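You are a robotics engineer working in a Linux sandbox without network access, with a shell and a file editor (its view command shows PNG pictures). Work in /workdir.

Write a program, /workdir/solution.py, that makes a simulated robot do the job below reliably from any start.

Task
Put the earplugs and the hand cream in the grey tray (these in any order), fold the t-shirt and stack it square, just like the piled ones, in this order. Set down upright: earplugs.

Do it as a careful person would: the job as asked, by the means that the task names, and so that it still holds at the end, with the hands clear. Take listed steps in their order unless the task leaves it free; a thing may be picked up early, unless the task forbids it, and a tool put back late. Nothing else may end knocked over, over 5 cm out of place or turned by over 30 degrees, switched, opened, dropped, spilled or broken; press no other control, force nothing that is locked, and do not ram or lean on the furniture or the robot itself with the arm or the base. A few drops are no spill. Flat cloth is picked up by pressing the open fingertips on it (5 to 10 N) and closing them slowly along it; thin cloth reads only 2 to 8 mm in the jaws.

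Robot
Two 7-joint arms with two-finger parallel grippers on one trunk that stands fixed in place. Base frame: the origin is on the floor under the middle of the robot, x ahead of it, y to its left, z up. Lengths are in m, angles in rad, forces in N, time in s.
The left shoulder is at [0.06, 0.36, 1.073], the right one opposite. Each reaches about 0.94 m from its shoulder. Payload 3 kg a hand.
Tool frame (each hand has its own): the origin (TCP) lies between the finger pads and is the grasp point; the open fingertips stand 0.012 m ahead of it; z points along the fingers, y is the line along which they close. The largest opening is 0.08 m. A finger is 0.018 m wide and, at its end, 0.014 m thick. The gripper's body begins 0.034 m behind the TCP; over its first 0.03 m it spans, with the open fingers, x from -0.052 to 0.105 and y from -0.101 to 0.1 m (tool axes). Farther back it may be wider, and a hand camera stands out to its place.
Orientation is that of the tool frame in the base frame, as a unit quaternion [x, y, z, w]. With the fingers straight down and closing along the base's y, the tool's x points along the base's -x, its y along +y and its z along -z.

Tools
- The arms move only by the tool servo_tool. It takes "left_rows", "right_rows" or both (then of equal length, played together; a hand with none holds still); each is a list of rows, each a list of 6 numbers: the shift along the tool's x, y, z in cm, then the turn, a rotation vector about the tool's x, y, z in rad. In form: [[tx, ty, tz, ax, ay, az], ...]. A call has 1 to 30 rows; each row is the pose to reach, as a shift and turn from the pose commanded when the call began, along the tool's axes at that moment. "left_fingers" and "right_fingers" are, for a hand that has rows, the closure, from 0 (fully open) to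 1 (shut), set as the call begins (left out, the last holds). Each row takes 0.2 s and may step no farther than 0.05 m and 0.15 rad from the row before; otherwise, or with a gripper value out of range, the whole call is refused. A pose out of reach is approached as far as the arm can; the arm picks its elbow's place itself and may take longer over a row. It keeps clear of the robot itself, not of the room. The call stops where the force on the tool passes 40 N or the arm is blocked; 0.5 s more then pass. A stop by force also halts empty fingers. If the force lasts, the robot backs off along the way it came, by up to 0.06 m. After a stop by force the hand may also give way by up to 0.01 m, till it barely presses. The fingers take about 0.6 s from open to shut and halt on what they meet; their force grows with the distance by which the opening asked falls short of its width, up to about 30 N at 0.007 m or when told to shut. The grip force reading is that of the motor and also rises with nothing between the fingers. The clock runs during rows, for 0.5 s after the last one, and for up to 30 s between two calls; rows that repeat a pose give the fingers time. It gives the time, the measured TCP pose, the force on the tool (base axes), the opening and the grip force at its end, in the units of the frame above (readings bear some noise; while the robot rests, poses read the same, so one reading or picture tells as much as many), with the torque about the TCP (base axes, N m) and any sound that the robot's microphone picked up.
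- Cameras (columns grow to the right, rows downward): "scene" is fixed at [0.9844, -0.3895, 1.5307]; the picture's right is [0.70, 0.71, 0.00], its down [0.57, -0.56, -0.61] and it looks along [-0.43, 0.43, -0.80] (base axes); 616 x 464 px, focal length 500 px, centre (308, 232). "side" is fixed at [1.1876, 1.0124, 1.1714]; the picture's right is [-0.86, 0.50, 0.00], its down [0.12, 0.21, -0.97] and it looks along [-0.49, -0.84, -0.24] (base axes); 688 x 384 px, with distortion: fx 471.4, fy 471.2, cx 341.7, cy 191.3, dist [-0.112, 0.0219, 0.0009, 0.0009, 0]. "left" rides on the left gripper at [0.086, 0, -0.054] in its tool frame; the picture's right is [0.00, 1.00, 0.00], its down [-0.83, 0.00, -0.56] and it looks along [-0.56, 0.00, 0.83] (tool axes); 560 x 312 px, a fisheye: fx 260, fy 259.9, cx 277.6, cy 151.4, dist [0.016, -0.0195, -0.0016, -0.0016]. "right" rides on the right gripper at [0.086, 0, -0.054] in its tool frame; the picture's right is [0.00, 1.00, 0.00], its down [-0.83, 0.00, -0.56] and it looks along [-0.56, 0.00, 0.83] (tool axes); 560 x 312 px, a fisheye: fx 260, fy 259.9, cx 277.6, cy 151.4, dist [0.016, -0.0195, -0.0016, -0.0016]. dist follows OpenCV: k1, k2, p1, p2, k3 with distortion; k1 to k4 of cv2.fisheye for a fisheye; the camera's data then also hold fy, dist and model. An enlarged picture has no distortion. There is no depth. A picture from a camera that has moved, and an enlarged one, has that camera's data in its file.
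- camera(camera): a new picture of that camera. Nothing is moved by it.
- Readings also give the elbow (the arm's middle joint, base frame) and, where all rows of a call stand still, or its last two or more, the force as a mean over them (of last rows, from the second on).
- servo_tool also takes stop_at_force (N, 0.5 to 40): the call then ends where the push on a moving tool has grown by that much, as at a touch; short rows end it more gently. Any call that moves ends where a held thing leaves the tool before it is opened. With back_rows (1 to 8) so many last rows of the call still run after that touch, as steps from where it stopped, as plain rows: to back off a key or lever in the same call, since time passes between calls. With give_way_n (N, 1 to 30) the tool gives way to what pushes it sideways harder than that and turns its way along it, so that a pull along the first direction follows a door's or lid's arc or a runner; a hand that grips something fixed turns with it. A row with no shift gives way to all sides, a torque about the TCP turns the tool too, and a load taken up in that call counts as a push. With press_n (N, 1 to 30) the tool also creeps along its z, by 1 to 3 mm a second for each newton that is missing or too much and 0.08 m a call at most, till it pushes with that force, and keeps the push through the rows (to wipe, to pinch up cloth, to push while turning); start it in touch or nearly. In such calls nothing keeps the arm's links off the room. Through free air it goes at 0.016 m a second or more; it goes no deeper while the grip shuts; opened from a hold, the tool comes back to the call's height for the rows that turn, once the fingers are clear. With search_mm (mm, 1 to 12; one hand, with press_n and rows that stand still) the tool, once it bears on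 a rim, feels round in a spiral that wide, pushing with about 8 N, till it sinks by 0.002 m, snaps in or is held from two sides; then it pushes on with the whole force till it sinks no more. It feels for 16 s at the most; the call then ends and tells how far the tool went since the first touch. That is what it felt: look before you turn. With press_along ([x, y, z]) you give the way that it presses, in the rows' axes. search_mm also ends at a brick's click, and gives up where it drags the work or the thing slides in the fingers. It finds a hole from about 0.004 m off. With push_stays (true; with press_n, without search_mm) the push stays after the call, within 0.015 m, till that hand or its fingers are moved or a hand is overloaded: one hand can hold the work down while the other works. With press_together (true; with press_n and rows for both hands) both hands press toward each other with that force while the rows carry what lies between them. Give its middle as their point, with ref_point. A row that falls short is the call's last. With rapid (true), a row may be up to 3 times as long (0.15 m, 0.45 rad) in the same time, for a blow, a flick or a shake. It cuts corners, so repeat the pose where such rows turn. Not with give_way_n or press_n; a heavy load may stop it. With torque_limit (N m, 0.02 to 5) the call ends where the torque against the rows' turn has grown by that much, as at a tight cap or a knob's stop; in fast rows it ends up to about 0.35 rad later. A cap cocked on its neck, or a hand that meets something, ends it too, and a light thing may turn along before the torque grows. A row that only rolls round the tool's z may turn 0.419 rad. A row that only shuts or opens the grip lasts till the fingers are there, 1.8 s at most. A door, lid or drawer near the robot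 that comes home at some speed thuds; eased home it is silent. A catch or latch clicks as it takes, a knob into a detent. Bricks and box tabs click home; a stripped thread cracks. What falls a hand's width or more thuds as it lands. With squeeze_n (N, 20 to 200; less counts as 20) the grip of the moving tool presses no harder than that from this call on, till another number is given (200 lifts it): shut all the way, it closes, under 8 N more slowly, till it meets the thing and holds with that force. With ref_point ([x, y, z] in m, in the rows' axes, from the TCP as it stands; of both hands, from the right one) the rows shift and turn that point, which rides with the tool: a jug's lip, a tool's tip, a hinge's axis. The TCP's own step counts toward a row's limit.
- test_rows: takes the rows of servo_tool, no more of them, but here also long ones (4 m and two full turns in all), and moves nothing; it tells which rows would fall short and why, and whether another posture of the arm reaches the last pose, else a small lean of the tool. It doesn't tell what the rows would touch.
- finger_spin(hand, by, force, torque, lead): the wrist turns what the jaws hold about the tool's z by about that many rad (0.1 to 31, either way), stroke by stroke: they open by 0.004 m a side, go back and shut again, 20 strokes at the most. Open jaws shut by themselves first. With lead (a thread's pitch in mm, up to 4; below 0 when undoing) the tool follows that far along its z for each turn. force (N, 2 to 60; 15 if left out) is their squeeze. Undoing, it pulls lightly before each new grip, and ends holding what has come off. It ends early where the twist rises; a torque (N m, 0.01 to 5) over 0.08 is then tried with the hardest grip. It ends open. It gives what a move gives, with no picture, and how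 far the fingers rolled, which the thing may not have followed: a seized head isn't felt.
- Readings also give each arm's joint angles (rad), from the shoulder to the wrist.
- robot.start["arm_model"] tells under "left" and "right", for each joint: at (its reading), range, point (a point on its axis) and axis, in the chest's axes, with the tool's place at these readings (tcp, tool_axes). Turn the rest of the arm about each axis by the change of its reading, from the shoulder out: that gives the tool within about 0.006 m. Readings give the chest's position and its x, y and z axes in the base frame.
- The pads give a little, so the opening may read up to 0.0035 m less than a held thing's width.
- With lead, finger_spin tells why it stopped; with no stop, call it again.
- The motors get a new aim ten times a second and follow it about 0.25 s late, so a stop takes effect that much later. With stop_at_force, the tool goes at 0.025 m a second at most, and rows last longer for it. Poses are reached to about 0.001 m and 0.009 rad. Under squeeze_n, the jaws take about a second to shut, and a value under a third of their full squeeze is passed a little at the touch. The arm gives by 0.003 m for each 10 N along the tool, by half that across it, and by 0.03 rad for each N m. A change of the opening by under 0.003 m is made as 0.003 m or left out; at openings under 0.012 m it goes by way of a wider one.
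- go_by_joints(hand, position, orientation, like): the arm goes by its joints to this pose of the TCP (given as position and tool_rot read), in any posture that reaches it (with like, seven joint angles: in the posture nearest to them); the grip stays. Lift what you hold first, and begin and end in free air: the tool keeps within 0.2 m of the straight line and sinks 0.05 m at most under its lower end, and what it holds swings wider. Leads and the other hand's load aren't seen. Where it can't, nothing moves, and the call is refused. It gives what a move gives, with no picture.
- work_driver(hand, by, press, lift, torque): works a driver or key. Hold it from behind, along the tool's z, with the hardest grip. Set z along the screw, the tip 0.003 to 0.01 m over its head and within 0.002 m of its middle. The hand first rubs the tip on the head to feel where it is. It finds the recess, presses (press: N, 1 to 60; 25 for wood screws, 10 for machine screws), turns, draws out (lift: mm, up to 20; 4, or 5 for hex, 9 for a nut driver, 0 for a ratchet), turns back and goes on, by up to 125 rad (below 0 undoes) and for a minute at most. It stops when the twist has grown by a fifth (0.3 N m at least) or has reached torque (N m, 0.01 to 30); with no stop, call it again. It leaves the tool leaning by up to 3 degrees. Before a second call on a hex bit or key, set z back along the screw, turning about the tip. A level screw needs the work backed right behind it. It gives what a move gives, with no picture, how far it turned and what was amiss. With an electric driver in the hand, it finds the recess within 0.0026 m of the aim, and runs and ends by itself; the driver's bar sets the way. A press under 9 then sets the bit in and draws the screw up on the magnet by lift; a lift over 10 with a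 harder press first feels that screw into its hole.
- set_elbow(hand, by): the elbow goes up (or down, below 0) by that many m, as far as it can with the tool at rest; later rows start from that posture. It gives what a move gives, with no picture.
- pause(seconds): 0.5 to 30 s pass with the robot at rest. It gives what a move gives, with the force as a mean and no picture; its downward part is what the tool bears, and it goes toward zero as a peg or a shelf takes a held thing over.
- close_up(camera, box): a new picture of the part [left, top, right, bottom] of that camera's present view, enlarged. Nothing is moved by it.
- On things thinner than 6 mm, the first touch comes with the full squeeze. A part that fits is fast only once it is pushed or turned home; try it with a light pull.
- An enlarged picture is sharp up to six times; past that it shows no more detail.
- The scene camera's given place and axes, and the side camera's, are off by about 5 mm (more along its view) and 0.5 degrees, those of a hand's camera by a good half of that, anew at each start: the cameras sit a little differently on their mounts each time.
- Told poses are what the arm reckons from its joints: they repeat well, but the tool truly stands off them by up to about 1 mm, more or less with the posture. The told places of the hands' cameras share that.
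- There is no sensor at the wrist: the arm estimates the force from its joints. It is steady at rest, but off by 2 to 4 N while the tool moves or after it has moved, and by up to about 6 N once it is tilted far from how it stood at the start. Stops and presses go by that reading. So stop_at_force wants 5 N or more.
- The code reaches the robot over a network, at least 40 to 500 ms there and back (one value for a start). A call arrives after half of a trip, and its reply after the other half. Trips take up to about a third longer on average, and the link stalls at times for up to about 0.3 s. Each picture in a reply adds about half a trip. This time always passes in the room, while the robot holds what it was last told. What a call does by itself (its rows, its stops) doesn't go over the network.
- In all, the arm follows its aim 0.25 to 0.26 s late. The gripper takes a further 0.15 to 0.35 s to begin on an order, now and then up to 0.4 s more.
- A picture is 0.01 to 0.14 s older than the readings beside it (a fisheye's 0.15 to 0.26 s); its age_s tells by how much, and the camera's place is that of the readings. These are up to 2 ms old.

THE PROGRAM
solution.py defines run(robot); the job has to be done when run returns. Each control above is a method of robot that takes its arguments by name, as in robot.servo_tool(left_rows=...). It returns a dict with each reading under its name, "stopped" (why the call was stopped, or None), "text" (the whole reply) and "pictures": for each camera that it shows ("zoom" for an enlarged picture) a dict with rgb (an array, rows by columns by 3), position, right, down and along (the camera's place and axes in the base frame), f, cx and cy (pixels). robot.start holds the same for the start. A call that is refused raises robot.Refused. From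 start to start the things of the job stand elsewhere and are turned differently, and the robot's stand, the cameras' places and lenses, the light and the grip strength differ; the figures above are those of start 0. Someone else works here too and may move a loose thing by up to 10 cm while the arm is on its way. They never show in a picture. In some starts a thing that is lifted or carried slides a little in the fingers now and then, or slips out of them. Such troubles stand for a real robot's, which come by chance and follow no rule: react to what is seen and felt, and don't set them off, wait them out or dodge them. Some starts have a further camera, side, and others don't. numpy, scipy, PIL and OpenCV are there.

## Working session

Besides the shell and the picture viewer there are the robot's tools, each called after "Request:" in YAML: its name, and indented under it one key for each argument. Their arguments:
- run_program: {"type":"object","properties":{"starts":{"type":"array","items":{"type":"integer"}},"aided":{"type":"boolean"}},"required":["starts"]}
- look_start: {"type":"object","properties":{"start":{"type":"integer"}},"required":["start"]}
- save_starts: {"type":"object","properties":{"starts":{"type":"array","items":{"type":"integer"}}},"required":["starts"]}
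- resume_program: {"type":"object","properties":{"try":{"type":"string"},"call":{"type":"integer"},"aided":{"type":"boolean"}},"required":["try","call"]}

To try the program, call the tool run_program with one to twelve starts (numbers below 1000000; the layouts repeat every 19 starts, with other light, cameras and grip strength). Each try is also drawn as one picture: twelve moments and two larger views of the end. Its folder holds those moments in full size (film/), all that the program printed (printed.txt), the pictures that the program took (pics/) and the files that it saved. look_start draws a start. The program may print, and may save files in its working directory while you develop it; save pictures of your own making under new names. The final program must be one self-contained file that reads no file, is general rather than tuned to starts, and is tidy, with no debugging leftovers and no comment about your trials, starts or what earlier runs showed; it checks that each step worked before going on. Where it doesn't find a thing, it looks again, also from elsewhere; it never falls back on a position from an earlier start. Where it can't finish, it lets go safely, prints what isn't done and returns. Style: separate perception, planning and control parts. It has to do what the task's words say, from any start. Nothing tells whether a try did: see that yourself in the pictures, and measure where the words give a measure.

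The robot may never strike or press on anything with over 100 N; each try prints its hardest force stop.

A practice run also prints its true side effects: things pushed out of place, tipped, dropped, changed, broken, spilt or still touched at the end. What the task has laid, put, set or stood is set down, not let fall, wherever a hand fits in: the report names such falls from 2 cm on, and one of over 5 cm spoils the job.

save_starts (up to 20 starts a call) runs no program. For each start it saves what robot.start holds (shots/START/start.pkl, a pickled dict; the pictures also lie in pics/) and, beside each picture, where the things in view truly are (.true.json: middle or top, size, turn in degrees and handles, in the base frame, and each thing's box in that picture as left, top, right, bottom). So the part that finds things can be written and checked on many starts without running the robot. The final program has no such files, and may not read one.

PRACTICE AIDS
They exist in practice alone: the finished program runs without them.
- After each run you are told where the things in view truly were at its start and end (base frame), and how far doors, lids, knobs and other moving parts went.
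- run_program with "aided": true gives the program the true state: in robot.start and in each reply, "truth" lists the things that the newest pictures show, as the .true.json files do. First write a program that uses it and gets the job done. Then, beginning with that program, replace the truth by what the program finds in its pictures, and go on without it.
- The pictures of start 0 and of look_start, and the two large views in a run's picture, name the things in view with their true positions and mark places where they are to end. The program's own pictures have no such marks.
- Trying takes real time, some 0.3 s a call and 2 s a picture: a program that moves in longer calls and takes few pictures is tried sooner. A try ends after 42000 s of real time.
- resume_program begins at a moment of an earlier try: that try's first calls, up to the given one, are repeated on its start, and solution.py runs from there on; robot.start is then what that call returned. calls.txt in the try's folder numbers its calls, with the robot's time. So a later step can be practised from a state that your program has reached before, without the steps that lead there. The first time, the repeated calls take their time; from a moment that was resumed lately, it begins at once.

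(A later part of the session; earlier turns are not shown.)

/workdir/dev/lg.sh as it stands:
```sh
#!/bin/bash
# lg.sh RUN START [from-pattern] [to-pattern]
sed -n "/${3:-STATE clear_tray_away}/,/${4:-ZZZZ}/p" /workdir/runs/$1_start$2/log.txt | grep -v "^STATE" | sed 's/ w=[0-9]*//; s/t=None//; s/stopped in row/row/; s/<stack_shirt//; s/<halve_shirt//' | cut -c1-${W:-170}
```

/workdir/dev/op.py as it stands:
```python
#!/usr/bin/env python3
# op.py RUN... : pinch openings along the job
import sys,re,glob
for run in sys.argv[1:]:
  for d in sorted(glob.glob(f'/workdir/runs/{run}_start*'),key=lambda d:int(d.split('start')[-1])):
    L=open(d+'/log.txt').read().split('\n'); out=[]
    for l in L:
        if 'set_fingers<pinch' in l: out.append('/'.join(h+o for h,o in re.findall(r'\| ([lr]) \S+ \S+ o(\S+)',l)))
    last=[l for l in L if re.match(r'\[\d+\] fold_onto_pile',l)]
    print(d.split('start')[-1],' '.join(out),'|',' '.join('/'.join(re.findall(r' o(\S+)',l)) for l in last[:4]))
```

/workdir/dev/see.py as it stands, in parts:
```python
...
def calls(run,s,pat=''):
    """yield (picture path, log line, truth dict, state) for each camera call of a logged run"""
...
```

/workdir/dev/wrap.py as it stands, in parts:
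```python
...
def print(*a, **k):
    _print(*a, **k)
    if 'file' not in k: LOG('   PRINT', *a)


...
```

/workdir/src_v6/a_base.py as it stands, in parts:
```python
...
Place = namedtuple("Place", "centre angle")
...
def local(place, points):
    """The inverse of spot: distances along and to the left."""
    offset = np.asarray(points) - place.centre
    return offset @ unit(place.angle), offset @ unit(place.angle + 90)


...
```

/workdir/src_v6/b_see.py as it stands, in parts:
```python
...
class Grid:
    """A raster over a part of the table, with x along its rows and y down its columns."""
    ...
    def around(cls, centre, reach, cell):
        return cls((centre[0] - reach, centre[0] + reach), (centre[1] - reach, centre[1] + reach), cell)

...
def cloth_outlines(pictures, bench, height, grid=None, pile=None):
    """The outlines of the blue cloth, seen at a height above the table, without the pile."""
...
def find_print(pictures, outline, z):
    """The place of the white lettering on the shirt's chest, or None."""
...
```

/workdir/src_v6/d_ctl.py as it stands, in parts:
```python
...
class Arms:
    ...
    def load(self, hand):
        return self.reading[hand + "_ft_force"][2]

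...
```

View /workdir/v/p049.png

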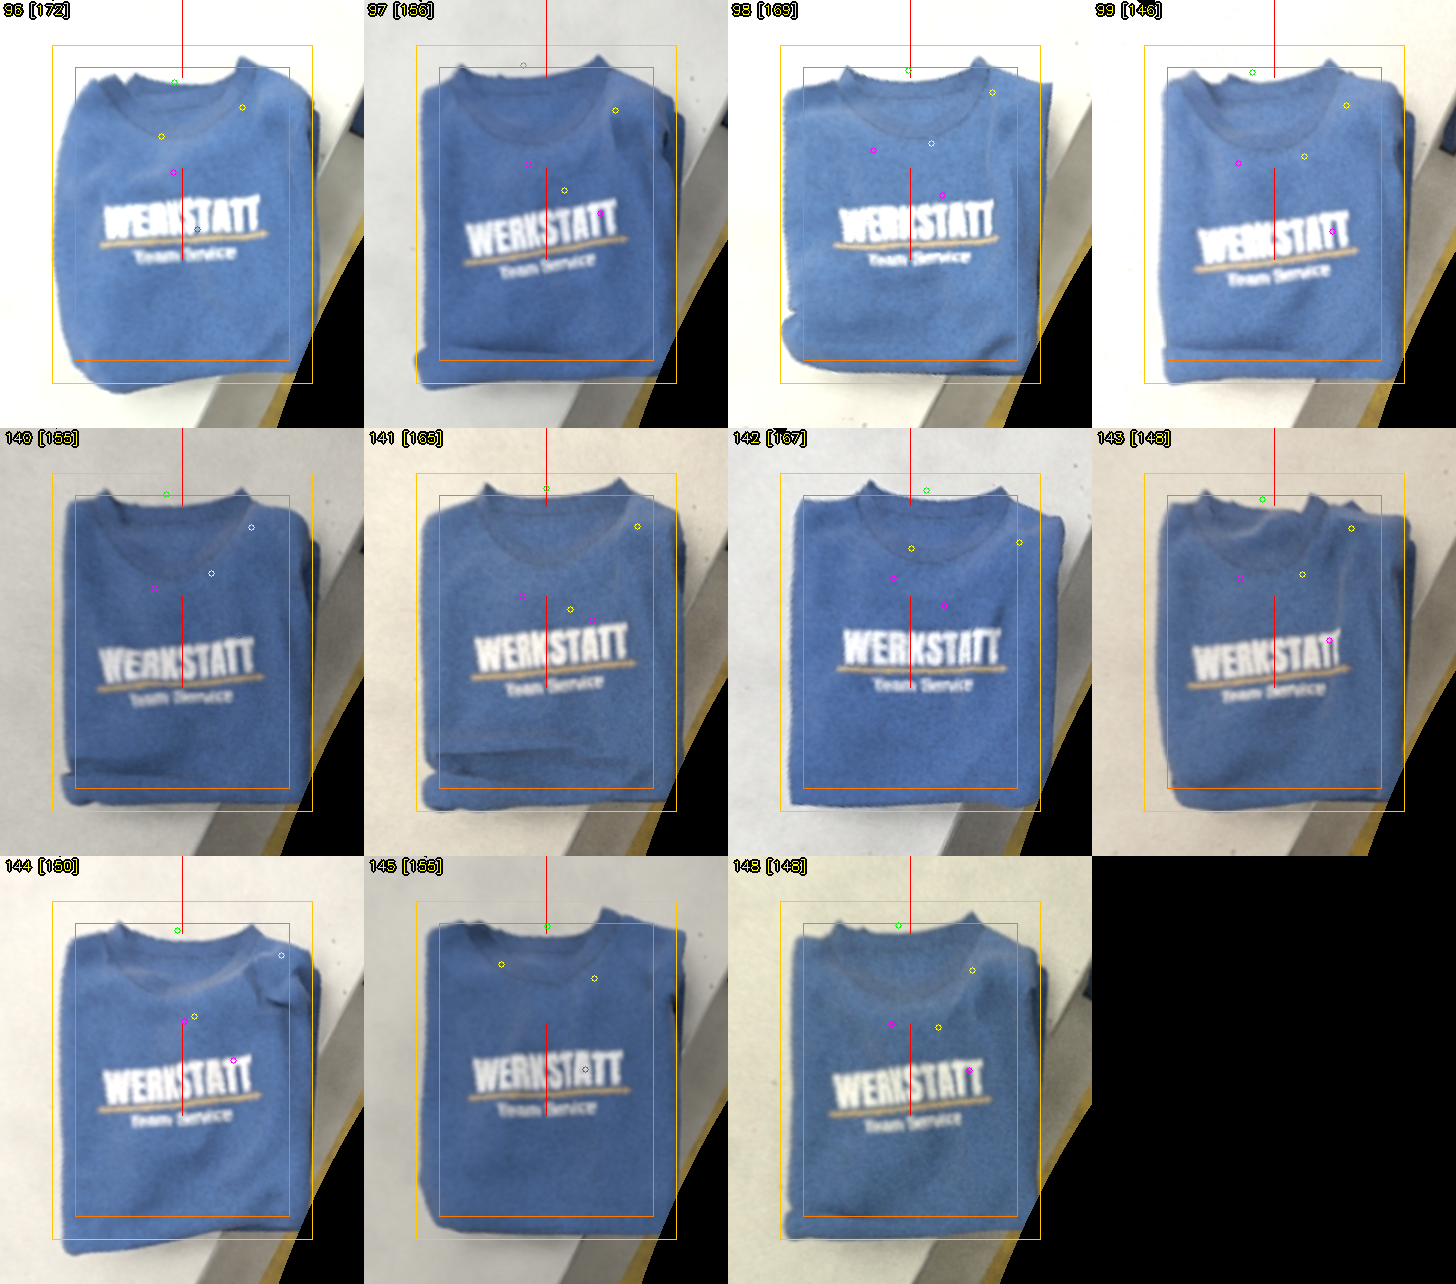

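View /workdir/v/o.png

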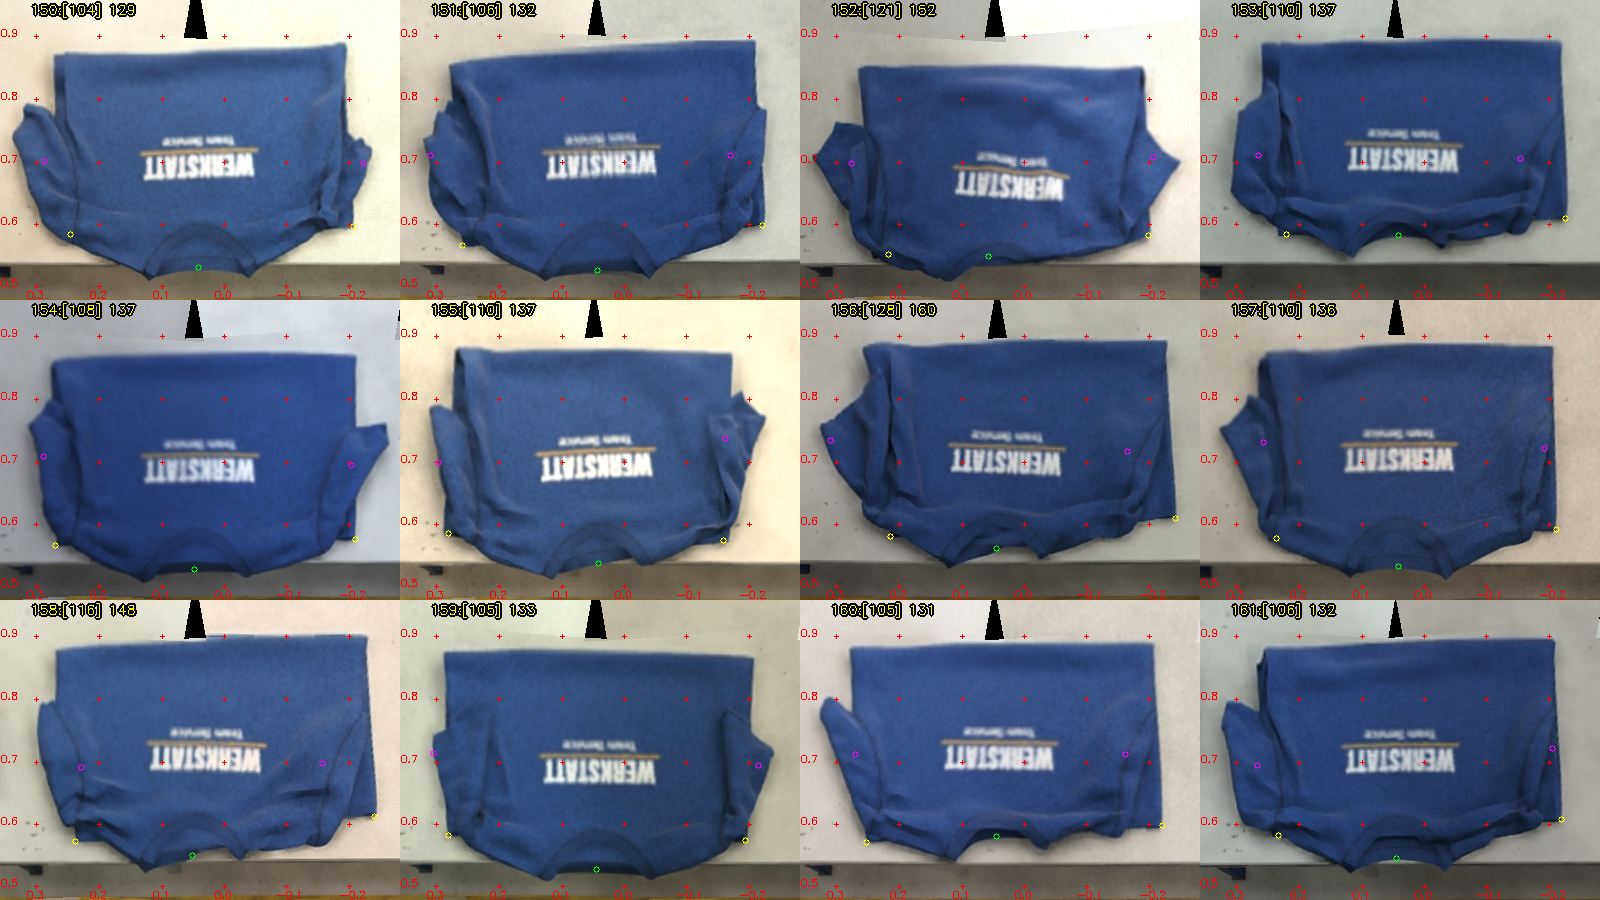

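```bash
cd /workdir && cat dev/pv.py; python3 dev/op.py 052; python3 - <<'E'
import json,glob
seen=set()
for s in range(19):
  for f in glob.glob(f'shots/{s}/**/*.true.json',recursive=True):
    for t in json.load(open(f))['things']:
        if 'folded' in t['name']: seen.add(str((t['size'],t['foot_top_z'])))
        if t['name']=='work t-shirt': w=t
print(seen); print(w)
E
```

```text
#!/usr/bin/env python3
# pv.py RUN starts pattern[,z] index : views in the pile's true frame (collar up)
exec(open('/workdir/dev/see.py').read())
pat,z=(sys.argv[3]+',0.80').split(',')[:2]; z=float(z); res=float(os.environ.get('R',0.0011)); C=int(os.environ.get('C',4)); ims=[]
for rs in sys.argv[2].split(','):
    run,s=rs.split(':') if ':' in rs else (sys.argv[1],rs)
    al=list(calls(run,s,'')); pile=None; sel=[]
    for p,f,l,T,st in al:
        if 'pile' in T: pile=T['pile']
        if re.search(pat,l) and pile is not None: sel.append((p,f,l,T,pile))
    for k in sys.argv[4].split(','):
        if not -len(sel)<=int(k)<len(sel): ims.append(None); continue
        p,f,l,T,pile=sel[int(k)]; pl=Place(pile[:2],pile[3]+90)
        a=np.arange(0.235,-0.235,-res); b=np.arange(0.2,-0.2,-res); pts=spot(pl,a[:,None]+0*b,b[None]+0*a[:,None]); ch=[]
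        for c in range(3): p.maps['c']=p.maps['rgb'][...,c]; ch.append(np.nan_to_num(p.sample('c',lifted(pts,z))))
        im=np.stack(ch[::-1],-1).clip(0,255); im=np.ascontiguousarray((255*(im/255)**float(os.environ.get('G',0.9))).astype(np.uint8))
        px=lambda u,v:(int(round((0.2-v)/res)),int(round((0.235-u)/res)))
        cv2.rectangle(im,px(0.186,0.143),px(-0.186,-0.143),(0,200,255),1)
        cv2.rectangle(im,px(0.161,0.118),px(-0.161,-0.118),(0,120,255),1)
        cv2.line(im,px(0.235,0),px(0.15,0),(0,0,255),1); cv2.line(im,px(0.05,0),px(-0.05,0),(0,0,255),1)
        for kk,col in (('hem',(0,255,255)),('cuff',(255,0,255)),('neck',(0,255,0))):
            for q in T.get(kk,[]): cv2.circle(im,px(*local(pl,q[:2])),3,col,1)
        for col,t in(((0,0,0),3),((0,255,255),1)): cv2.putText(im,f'{s} {l.split()[0]}',(4,14),0,0.45,col,t)
        ims.append(im)
z0=np.zeros_like(next(i for i in ims if i is not None)); ims=[z0 if i is None else i for i in ims]; ims+=[z0]*(-len(ims)%C)
cv2.imwrite('/workdir/v/o.png',np.vstack([np.hstack(ims[k:k+C]) for k in range(0,len(ims),C)]))
150 r4.0 l3.6 l2.8/r3.6 l3.6/r3.4 l6.2 r7.0 | 5.0/6.4 4.8/6.4 4.8/6.4 4.8/6.2
151 r4.9 l2.3 l3.0/r3.0 l4.2/r4.2 l4.6 r4.9 r7.6 | 4.2/7.2 4.2/7.2 4.2/7.2 4.2/6.8
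152 r3.9 l2.7 l3.8/r3.2 l3.5/r3.1 r3.2 r4.8 l6.6 r7.6 | 5.2/6.9 5.2/6.7 5.2/6.7 5.5/6.7
153 r3.9 l4.0 l4.6/r4.6 l4.0/r2.9 r3.9 l8.4 r6.3 | 6.6/3.4 5.3/3.3 5.3/3.3 5.3/3.2
154 r4.6 l3.6 l3.6/r4.2 l4.1/r4.8 l6.2 r6.6 | 4.3/6.3 4.2/6.3 4.2/6.3 4.2/6.2
155 r4.3 l3.9 l3.9/r3.9 l4.3/r3.9 l6.2 r7.8 | 5.1/7.0 4.7/7.0 4.7/7.0 4.7/7.0
156 r4.4 l4.0 l4.0/r4.0 l4.0/r3.2 r4.4 l6.8 r6.4 | 4.4/4.4 4.0/4.4 4.0/4.4 4.4/4.4
157 r4.3 l3.7 l2.7/r3.4 l4.6/r4.8 l6.7 r8.4 | 5.0/7.3 4.6/6.5 4.6/6.3 4.5/6.3
158 r3.9 l3.6 l4.0/r4.0 l3.8/r3.0 r4.2 l6.8 r7.2 | 4.9/6.5 4.8/6.1 4.8/6.1 4.8/5.3
159 r3.8 l3.2 l3.5/r3.8 l3.8/r3.5 l4.6 r7.7 | 3.5/7.0 3.5/7.0 3.5/6.6 3.5/6.6
160 r3.6 l3.6 l2.3/r3.3 l4.0/r4.6 l7.6 r7.9 | 6.6/6.9 5.3/6.9 5.3/6.9 5.3/6.9
161 r3.7 l4.0 l3.8/r3.8 l3.5/r4.5 l6.7 r7.0 | 5.3/4.5 5.1/4.2 5.0/4.2 5.1/3.8
set()
{'name': 'work t-shirt', 'centre': [0.79, -0.291, 0.757], 'corners': [[0.93, -0.49, 0.742], [0.865, -0.019, 0.749], [0.688, -0.095, 0.741], [0.742, -0.522, 0.749]], 'top_z': 0.814, 'own_corners': [[0.758, -0.438, 0.742], [0.78, -0.432, 0.741], [0.596, -0.231, 0.741], [0.687, -0.324, 0.746]], 'lies_open': 0.32, 'neck': [0.854, -0.038, 0.746], 'box': [26, 48, 212, 236]}
```

```bash
cd /workdir && ls -lt dev | head -30; cat dev/r_var.py; sed -n '/^def dev/,$p' runs/048_start84/solution.py | head -70; ls runs | grep -E "^04[57]"
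```

```text
total 248
-rw-r--r-- 1 agent agent  1343 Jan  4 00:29 r_tip.py
-rw-r--r-- 1 agent agent   648 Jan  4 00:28 tj.py
-rw-r--r-- 1 agent agent   172 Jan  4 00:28 ed.py
-rw-r--r-- 1 agent agent   509 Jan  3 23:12 r_var.py
-rw-r--r-- 1 agent agent   575 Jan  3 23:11 op.py
-rw-r--r-- 1 agent agent   904 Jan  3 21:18 r_grip.py
-rw-r--r-- 1 agent agent  1742 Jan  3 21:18 cor.py
-rw-r--r-- 1 agent agent  1829 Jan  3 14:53 r_virt.py
-rw-r--r-- 1 agent agent  3666 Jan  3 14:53 wrap.py
-rwxr-xr-x 1 agent agent   371 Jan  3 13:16 sh.sh
-rw-r--r-- 1 agent agent  2059 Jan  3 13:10 r_x.py
-rw-r--r-- 1 agent agent  1947 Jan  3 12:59 pv.py
-rw-r--r-- 1 agent agent  1567 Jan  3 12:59 fin.py
-rw-r--r-- 1 agent agent  1510 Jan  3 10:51 r_push.py
-rw-r--r-- 1 agent agent   712 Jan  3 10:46 homes.pkl
-rw-r--r-- 1 agent agent  2249 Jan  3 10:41 see.py
-rw-r--r-- 1 agent agent  2865 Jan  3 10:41 views.py
-rwxr-xr-x 1 agent agent   276 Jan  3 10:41 lg.sh
-rw-r--r-- 1 agent agent    55 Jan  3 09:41 r_full.py
-rw-r--r-- 1 agent agent  2145 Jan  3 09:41 dry3.py
-rw-r--r-- 1 agent agent   235 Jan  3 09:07 r_jars.py
-rw-r--r-- 1 agent agent  1120 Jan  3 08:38 e22.py
-rw-r--r-- 1 agent agent   799 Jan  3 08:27 e21.py
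-rw-r--r-- 1 agent agent 19115 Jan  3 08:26 lib0.py
-rw-r--r-- 1 agent agent   987 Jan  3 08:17 e20.py
-rw-r--r-- 1 agent agent   391 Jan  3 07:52 dry2.py
-rw-r--r-- 1 agent agent  1291 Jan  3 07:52 e19.py
-rw-r--r-- 1 agent agent   764 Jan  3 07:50 om.py
-rw-r--r-- 1 agent agent  4453 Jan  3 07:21 e18.py
import os as _os
def dev(robot):
    s = int(_os.getcwd().split('start')[-1]); v = [(0.06, 0.013), (0.05, 0.022), (0.07, 0.032)][s % 3]
    note('variant', v)
    inner = Arms.unpinch
    def run(arms, hands, opening, shift):
        t = [t for t in arms.robot.camera(camera='left')['truth'] if 'neck' in t]
        if t: note('FLAP', round(100 * (arms.pose('left').point[0] - t[0]['neck'][0]), 1))
        inner(arms, hands, v[0], (-v[1], 0, 0))
    Arms.unpinch = run
    hooks()
    _final_run(Spy(robot))
def dev(robot):
    s = int(_os.getcwd().split('start')[-1]); v = 'GB'[s % 2]
    note('variant', v)
    def go(job, half_span, x, k):
        pre, *path = PATHS[k]
        job.swing(FOLDING_Y, half_span, (2, "soft", x + pre, 0.16, 0))
        job.swing(FOLDING_Y, half_span, *[(r, p, x + dx, h, 0) for r, p, dx, h in path])
        t = [t for t in job.robot.camera(camera='left')['truth'] if 'neck' in t]
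        if t: note('FLAP', k, round(x, 3), round(100 * (x - t[0]['neck'][0]), 1), t[0]['neck'][2])
    inner, first = Job.lay_lower_half, [True]
    def lay_lower_half(job, half_span, h):
        if first:
            first.pop(); hem = inner(job, half_span, h + 0.004); note('trial hem', hem)
            x = max(hem, 0.545) + 0.033
            for k in PATHS:
                go(job, half_span, x, k)
                job.swing(FOLDING_Y, half_span, (4, "even", x + 0.1, 0.18, 0))
        return inner(job, half_span, h)
    Job.lay_lower_half = lay_lower_half
    Job.lay_shoulders = lambda job, half_span, x: go(job, half_span, x, v)
    pat = Job.pat_crease
    def run(job): job.lies_square(); pat(job)
    Job.pat_crease = run
    hooks()
    _final_run(Spy(robot))
045_start60
045_start61
045_start62
047_start60
047_start74
047_start75
047_start81
```

```bash
cd /workdir && cat dev/r_x.py | cut -c1-220; grep -n "STATE fold_in_half" runs/052_start153/log.txt | cut -c1-900; cat dev/see.py; cat dev/sh.sh
```

```text
import re as _re
def dev(robot):
    spy = Spy(robot); job = Job(spy); arms = job.arms; z = 0.74
    def rows(hand, poses):
        base = arms.pose(hand)
        return [[*(100 * (p.point - base.point) @ base.axes).tolist(), *Rotation.from_matrix(base.axes.T @ p.axes).as_rotvec().tolist()] for p in poses]
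    job.look_from(0.36, left=(0.56, 0.215), right=(0.56, -0.125))
    for fx in (0.85, 0.875):
        far = np.array([fx, 0.165]); near = np.array([fx - 0.243, 0.19])
        def least(h, yaw, toward, t0=0): return next((t for t in range(t0, 44, 2) if stretch("left", pose(far, z + 0.016 + h, yaw, t, toward)) < FULL_STRETCH), 44)
        arms.move({"left": pose(far, z + 0.12, -180, 16, 0), "right": pose(near - [0.03, 0.16], z + 0.14, 25, 20)}, openings={h: 0.05 for h in HANDS})
        for h, yaw, toward, t0 in [(0, -180, 0, 0), (0, -205, -25, 0), (0, -205, -25, 24), (0.04, -180, 0, 0), (0.07, -180, 0, 0), (0.04, -180, -60, 30), (0.04, -180, -75, 40), (0.06, -180, -60, 30)]:
            lean = least(h, yaw, toward, t0); L = pose(far, z + 0.016 + h, yaw, lean, toward); out = []
            for ryaw, tilt in [(0, 10), (0, 20), (25, 10), (25, 20), (25, 28), (45, 10), (45, 20)]:
                R = fingertips_at(pose(near, z, ryaw, tilt), 0.004)
                rp = [arms.pose('right'), shifted(R, (-0.03, -0.12, 0.06)), shifted(R, (-0.015, -0.06, 0.035)), shifted(R, (-0.005, -0.02, 0.025)), R] + [shifted(R, (0.01 * k, 0, 0.005 * k)) for k in range(1, 7)]
                try:
                    text = robot.test_rows(left_rows=rows('left', [raised(L, 0.02)] + [L] * (len(rp) - 1)), right_rows=rows('right', rp))['text']
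                    bad = [(m[0][0], int(m[1])) for m in _re.findall(r'(left|right) hand would fall short: row (\d+)', text)]
                    out.append(f"{ryaw}/{tilt}:" + (','.join(f'{a}{b - 6}' for a, b in bad) or '6+') + ('' if 'other arm' in text or not bad else '!'))
                except Exception as e: out.append('EXC' + str(e)[:60])
            note(fx, 'left', h, yaw, toward, lean, ' '.join(out))
170:STATE fold_in_half 108 {'bench': Bench(z=(0.741), front=(0.5380000000000001), left=(0.5960000000000008)), 'mount_shift': {'left': np.array([-0.00186286, -0.00404991,  0.00222129]), 'right': np.array([ 0.00169358, -0.00190872, -0.00265027])}, 'pile': Box(place=Place(centre=np.array([ 0.8235465 , -0.58275722]), angle=(-2.698057701455888)), length=(0.3274716433299525), width=(0.2694157766781512)), 'pile_home': Place(centre=np.array([ 0.8235465 , -0.58275722]), angle=(-2.698057701455888)), 'tray': Place(centre=np.array([0.74283701, 0.46489244]), angle=(0.26241272671347815)), 'tray_home': Place(centre=np.array([0.74380162, 0.28999399]), angle=(-21.563722852169604)), 'pile_height': 0.035, 'OUT': Place(centre=np.array([0.563, 0.045]), angle=0)}
import sys,json,glob,os,time; sys.path.insert(0,'/workdir/dev')
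import geo
for f in ('a_base','b_see'): exec(compile(open(f'/workdir/src/{f}.py').read(),f,'exec'))
np.set_printoptions(precision=3,suppress=True,linewidth=160)
def P(path,opening=0.08): return Picture(geo.load(path),opening,0.74)
def RP(run,s,n,opening=0.08): return P(sorted(glob.glob(f'/workdir/runs/{run}_start{s}/pics/{n}*.png'))[0][:-4],opening)
def truth(s):
    T={}
    for f in glob.glob(f'/workdir/shots/{s}/pics/*.true.json'):
        for t in json.load(open(f))['things']: T[t['name']]=t
    return T
ctr=lambda t:np.array(t.get('centre',t.get('top')))[:2]
import pickle
def SP(s,h):
    st=pickle.load(open(f'/workdir/shots/{s}/start.pkl','rb')); d=st['pictures'][h]; tool=Pose(np.array(st[h+'_position']),Rotation.from_quat(st[h+'_tool_rot']).as_matrix())
    sh=find_mount_shift(Picture(d,0.08,0.74),tool); return Picture(d,0.08,0.74,np.zeros(3) if sh is None else sh),sh
def note(*a): NOTES.append(a)
NOTES=[]
import re
def calls(run,s,pat=''):
    """yield (picture path, log line, truth dict, state) for each camera call of a logged run"""
    d=f'/workdir/runs/{run}_start{s}'; pics=[f[:-4] for f in sorted(glob.glob(d+'/pics/*.png')) if '/000_' not in f]
    L=open(d+'/log.txt').read().split('\n'); out=[]; st={}; op={'l':0.08,'r':0.08}
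    for l in L:
        if l.startswith('STATE') and not st: st=eval(l.split(' ',3)[3])
    for l in L:
        for h,o in re.findall(r'\| ([lr]) .*? o([\d.]+) g',l): op[h]=float(o)/1000
        m=re.match(r'\[\d+\] \S+ (left|right|scene|side) ',l)
        if m: out.append([pics[len(out)],l,{},m[1],op.get(m[1][0],0)])
        m=re.match(r'      T ([a-z ]+) ([-\d.,]+) \S+$',l)
        if m: out[-1][2][m[1]]=np.array(eval(m[2]))
        m=re.match(r'      T hem (\S+) (\S+) cuff (\S+) (\S+) neck (\S+)',l)
        if m: v=[np.array(eval(x)) for x in m.groups()]; out[-1][2].update(hem=v[:2],cuff=v[2:4],neck=v[4:])
        m=re.match(r'      T folded work t-shirt (\S+) (\S+)',l)
        if m and eval(m[1])[2]>0.76: out[-1][2]['pile']=np.array([*eval(m[1]),float(m[2])])
    for f,l,T,h,o in out:
        if h in HANDS and re.search(pat,l): yield Picture(geo.load(f),o,0.74,st['mount_shift'][h]),os.path.basename(f),l,T,st
#!/bin/bash
# sh.sh RUN START [from] [to] : short log
W=400 /workdir/dev/lg.sh "$@" | grep -v "T hem\|,0.749 \|touch_down\|search<\|rise<\|^  File\|^    [~^a-z]\|^       *[~^]" | sed 's/np.float64//g; s/Place(centre=array//g; s/\(\.[0-9]\{3\}\)[0-9]*/\1/g; s/<dev[^ ]*//; s/angle=//g' | { if [ -z "$Q" ]; then sed 's/ q[-0-9.,]*//g'; else cat; fi; } | cut -c1-${WW:-190}
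```

```bash
cd /workdir && X=0.49,0.76 Y=-0.22,0.30 R=0.0007 C=2 G=0.75 python3 dev/views.py 052 153,156,160,158,049:97,049:144,161,150 see_half; head -c 1500 dev/views.py
```

```text
#!/usr/bin/env python3
# views.py RUN starts pattern[,z] [slice] : top-down views of the pictures whose log line matches; pairs of left/right are merged
exec(open('/workdir/dev/see.py').read())
xr=eval(os.environ.get('X','0.48,1.08')); yr=eval(os.environ.get('Y','-0.4,0.45')); res=float(os.environ.get('R',0.002)); C=int(os.environ.get('C',0))
pat,z=(sys.argv[3]+',0.745').split(',')[:2]; z=float(z); rows=[]
def render(ps,xr,yr):
    g=Grid(xr,yr,res); ch=[]
    for k in range(3):
        for p in ps: p.maps['c']=p.maps['rgb'][...,k]
        ch.append(np.nan_to_num(g.view(ps,'c',z)))
    im=np.stack(ch[::-1],-1).clip(0,255); im=255*(im/255)**float(os.environ.get('G',0.8))
    im=np.ascontiguousarray(im.astype(np.uint8).transpose(1,0,2)[::-1,::-1])
    px=lambda x,y:(int(round(im.shape[1]-1-(y-yr[0])/res)),int(round(im.shape[0]-1-(x-xr[0])/res)))
    for x in np.arange(np.ceil(xr[0]*10),xr[1]*10)/10:
        for y in np.arange(np.ceil(yr[0]*10),yr[1]*10)/10: cv2.drawMarker(im,px(x,y),(0,0,255),cv2.MARKER_CROSS,5)
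        cv2.putText(im,f'{x:.1f}',(0,px(x,0)[1]),0,0.35,(0,0,255),1)
    for y in np.arange(np.ceil(yr[0]*10),yr[1]*10)/10: cv2.putText(im,f'{y:.1f}',(px(0,y)[0]-10,im.shape[0]-2),0,0.35,(0,0,255),1)
    return im,px
for rs in sys.argv[2].split(','):
    run,s=rs.split(':') if ':' in rs else (sys.argv[1],rs)
    groups=[]; last=None
    for p,f,l,T,st in calls(run,s,pat):
        n=int(l[1:l.index(']')])
        if last==n-1 and len(groups[-1][0])==1 and f.endswith('rig
```

View /workdir/v/o.png

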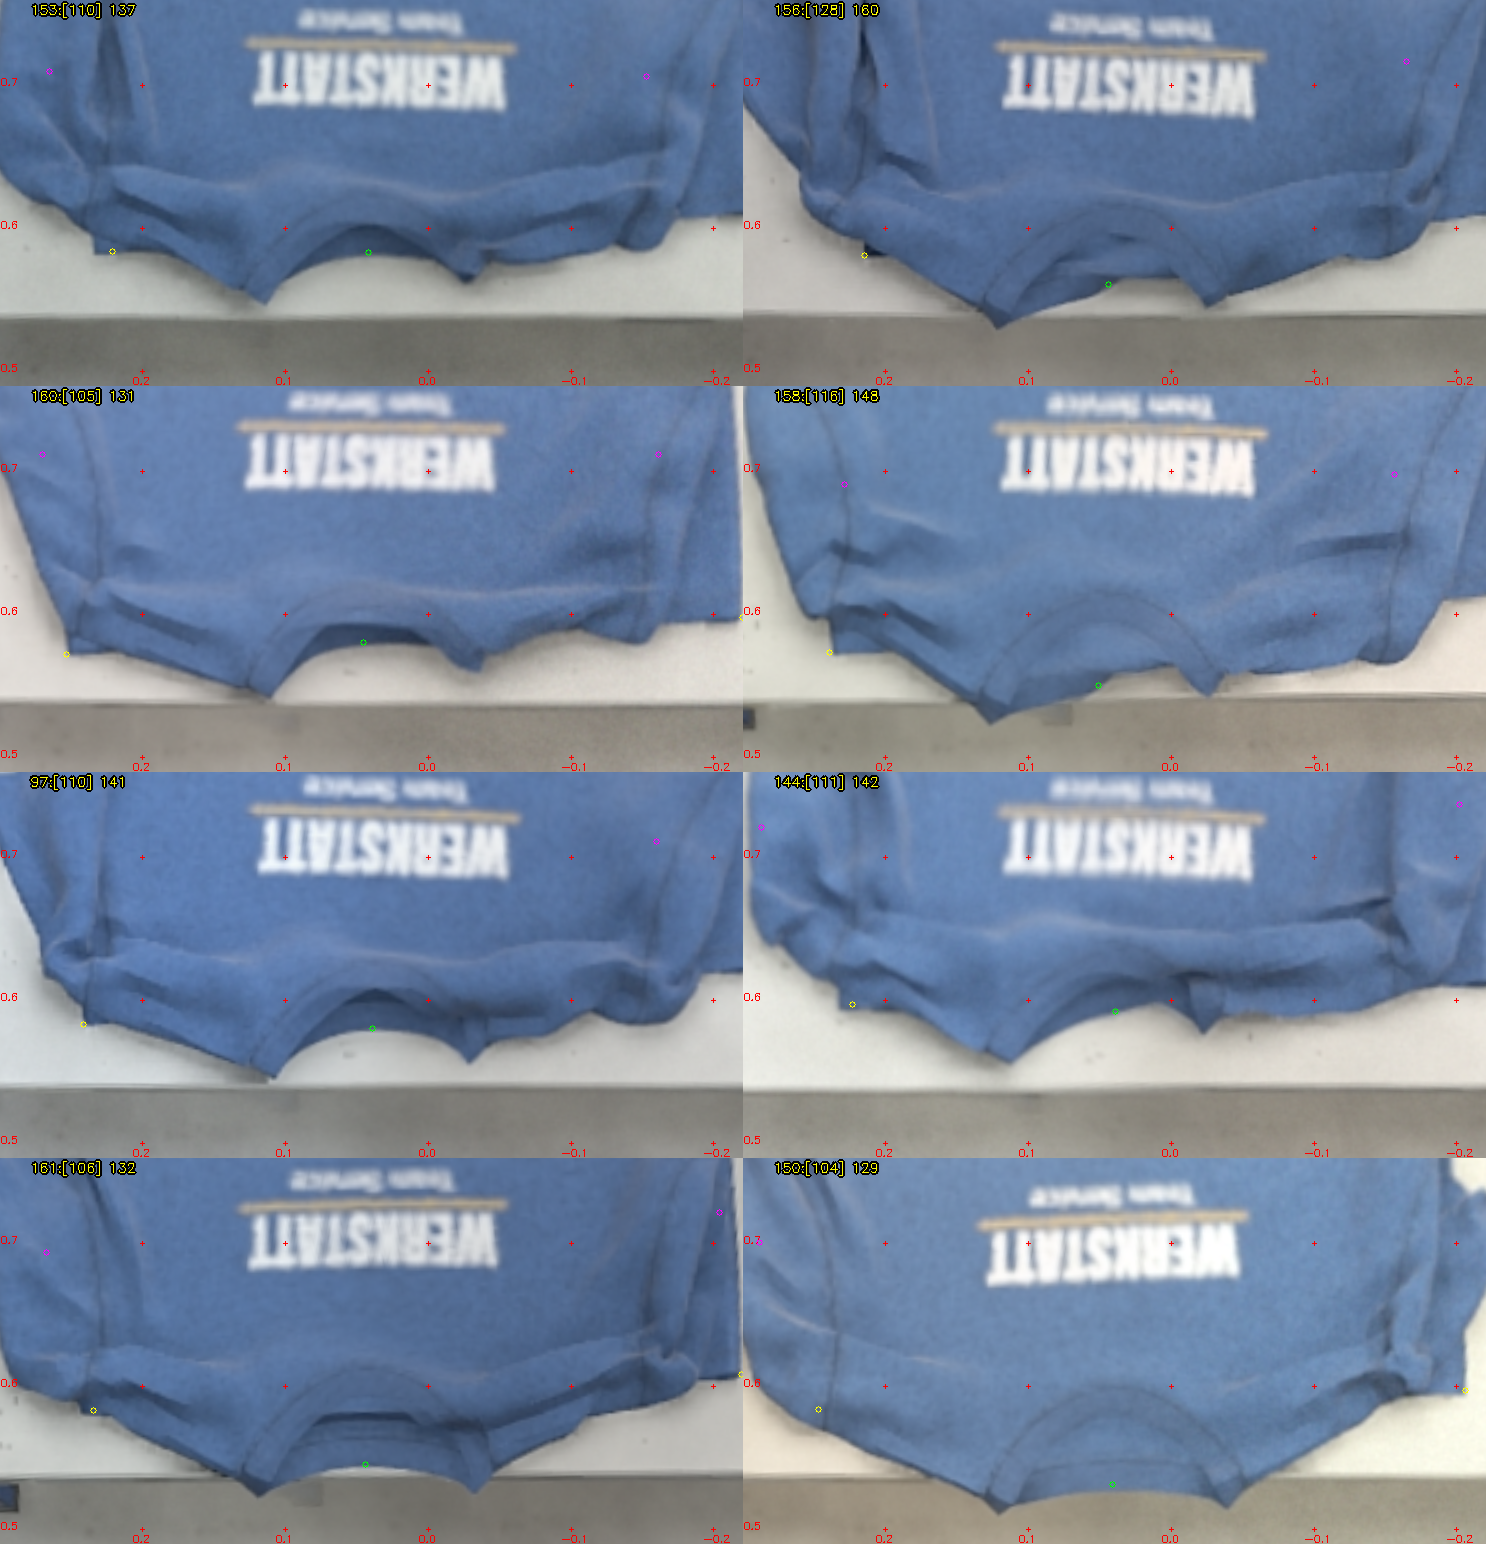

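```bash
cd /workdir && cat > dev/sz.py <<'E'
#!/usr/bin/env python3
# sz.py RUN... : halved state and final outline (pile's true frame), cm
exec(open('/workdir/dev/see.py').read())
for run in sys.argv[1:]:
  A=[]
  for d in sorted(glob.glob(f'/workdir/runs/{run}_start*'),key=lambda d:int(d.split('start')[-1])):
    s=d.split('start')[-1]; pile=None; half=[]; fin=None
    for p,f,l,T,st in calls(run,s,'see_half|see_pile|lies_square'):
        if 'pile' in T: pile=T['pile']
        if 'see_half' in l: half.append(p); TH=T
        if 'lies_square' in l: fin=(p,pile)
    if not fin: continue
    b=st['bench']; o=cloth_outlines(half[-2:],b,0.004,pile=st['pile'])[0]; lg=find_print(half[-2:],o,0.75); y=lg.centre[1]
    tip=[o[abs(o[:,1]-y-k*0.08)<0.03,0].min() for k in (1,-1)]; fold=[o[abs(o[:,1]-y-k*0.13)<0.006,0].max() for k in (1,-1)]
    p,pile=fin; pl=Place(pile[:2],pile[3]+90)
    ol=lambda h:local(pl,cloth_outlines([p],b,h,Grid.around(pl.centre,0.3,0.002))[0])
    a1,_=ol(0.043); a2,c2=ol(0.055)
    r=100*np.array([*(lg.centre[0]-np.array(tip)),*(np.array(fold)-lg.centre[0]),np.mean(tip),a1.max(),a2[c2>0.06].min(),a2[c2<-0.06].min(),a1.max()-a2.min(),c2.max(),c2.min(),np.ptp(c2)]); A.append(r)
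    fm=lambda r:'half: print-tips %.1f %.1f fold-print %.1f %.1f tipx %.1f | final top %.1f bottom %.1f %.1f LEN %.1f  left %.1f right %.1f WID %.1f'%tuple(r)
    print(s,fm(r))
  print('av',fm(np.mean(A,0))); print('sd',fm(np.std(A,0)))
E
python3 dev/sz.py 049 052
```

```text
96 half: print-tips 17.8 15.8 fold-print 17.4 17.6 tipx 52.2 | final top 18.0 bottom -19.7 -17.5 LEN 37.7  left 14.4 right -15.0 WID 29.4
97 half: print-tips 17.0 16.0 fold-print 17.8 18.2 tipx 55.3 | final top 18.3 bottom -19.3 -18.0 LEN 37.6  left 14.6 right -15.1 WID 29.7
98 half: print-tips 18.5 16.3 fold-print 16.7 16.7 tipx 54.3 | final top 17.9 bottom -17.4 -17.8 LEN 35.7  left 14.3 right -15.4 WID 29.7
99 half: print-tips 19.4 19.8 fold-print 16.8 17.4 tipx 51.8 | final top 17.7 bottom -18.6 -18.2 LEN 36.3  left 12.7 right -15.3 WID 28.0
140 half: print-tips 19.3 17.5 fold-print 16.3 16.9 tipx 53.7 | final top 17.6 bottom -17.9 -17.8 LEN 35.5  left 13.4 right -15.0 WID 28.4
141 half: print-tips 18.6 15.4 fold-print 17.8 19.0 tipx 54.4 | final top 18.7 bottom -18.6 -17.6 LEN 37.3  left 14.0 right -15.2 WID 29.2
142 half: print-tips 19.1 18.9 fold-print 16.9 17.1 tipx 51.1 | final top 18.5 bottom -18.2 -18.2 LEN 36.7  left 13.6 right -16.9 WID 30.5
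143 half: print-tips 19.6 20.0 fold-print 16.2 18.0 tipx 52.2 | final top 17.3 bottom -18.5 -17.5 LEN 35.8  left 13.2 right -15.5 WID 28.7
144 half: print-tips 15.9 13.7 fold-print 17.1 17.9 tipx 56.9 | final top 17.0 bottom -20.3 -17.8 LEN 37.3  left 13.7 right -15.1 WID 28.8
145 half: print-tips 18.3 17.1 fold-print 17.7 17.9 tipx 52.2 | final top 18.7 bottom -17.9 -18.2 LEN 36.9  left 14.1 right -15.2 WID 29.3
148 half: print-tips 20.0 20.2 fold-print 16.4 17.2 tipx 51.7 | final top 18.2 bottom -18.7 -18.0 LEN 36.8  left 14.0 right -15.0 WID 29.0
av half: print-tips 18.5 17.3 fold-print 17.0 17.6 tipx 53.3 | final top 18.0 bottom -18.6 -17.9 LEN 36.7  left 13.8 right -15.3 WID 29.1
sd half: print-tips 1.1 2.0 fold-print 0.6 0.6 tipx 1.7 | final top 0.5 bottom 0.8 0.3 LEN 0.7  left 0.5 right 0.5 WID 0.6
150 half: print-tips 18.8 18.6 fold-print 16.6 17.4 tipx 51.7 | final top 17.3 bottom -19.1 -17.9 LEN 36.5  left 13.3 right -15.5 WID 28.7
151 half: print-tips 19.3 19.1 fold-print 16.1 18.1 tipx 51.5 | final top 19.3 bottom -17.1 -17.5 LEN 36.8  left 14.3 right -15.1 WID 29.3
152 half: print-tips 16.4 13.0 fold-print 17.8 17.2 tipx 52.7 | final top 16.7 bottom -18.5 -18.2 LEN 35.2  left 13.9 right -15.4 WID 29.3
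153 half: print-tips 16.5 15.1 fold-print 17.3 17.9 tipx 55.7 | final top 17.5 bottom -21.7 -19.2 LEN 39.2  left 13.9 right -15.4 WID 29.4
154 half: print-tips 18.7 17.9 fold-print 17.1 17.5 tipx 51.4 | final top 18.0 bottom -17.4 -18.2 LEN 36.3  left 13.8 right -15.0 WID 28.8
155 half: print-tips 18.8 16.8 fold-print 17.0 17.0 tipx 52.6 | final top 17.2 bottom -18.2 -19.1 LEN 36.4  left 12.8 right -15.4 WID 28.2
156 half: print-tips 17.9 16.5 fold-print 17.3 18.1 tipx 53.9 | final top 18.6 bottom -20.2 -17.6 LEN 38.7  left 14.2 right -15.1 WID 29.3
157 half: print-tips 19.6 20.0 fold-print 16.0 17.2 tipx 51.6 | final top 16.0 bottom -20.3 -19.8 LEN 36.2  left 13.1 right -15.3 WID 28.4
158 half: print-tips 19.0 17.2 fold-print 17.0 18.2 tipx 53.5 | final top 19.2 bottom -19.2 -17.3 LEN 38.3  left 14.2 right -15.0 WID 29.2
159 half: print-tips 18.3 18.1 fold-print 18.3 17.7 tipx 51.3 | final top 19.0 bottom -17.9 -17.8 LEN 36.9  left 13.3 right -15.6 WID 28.9
160 half: print-tips 17.4 15.6 fold-print 16.4 17.0 tipx 55.3 | final top 17.7 bottom -19.0 -18.2 LEN 36.7  left 13.5 right -15.2 WID 28.6
161 half: print-tips 18.8 18.6 fold-print 17.0 18.2 tipx 52.7 | final top 18.2 bottom -19.1 -18.0 LEN 37.3  left 13.1 right -15.5 WID 28.6
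av half: print-tips 18.3 17.2 fold-print 17.0 17.6 tipx 52.8 | final top 17.9 bottom -18.9 -18.2 LEN 37.0  left 13.6 right -15.3 WID 28.9
sd half: print-tips 1.0 1.9 fold-print 0.6 0.5 tipx 1.4 | final top 1.0 bottom 1.2 0.7 LEN 1.1  left 0.5 right 0.2 WID 0.4
```

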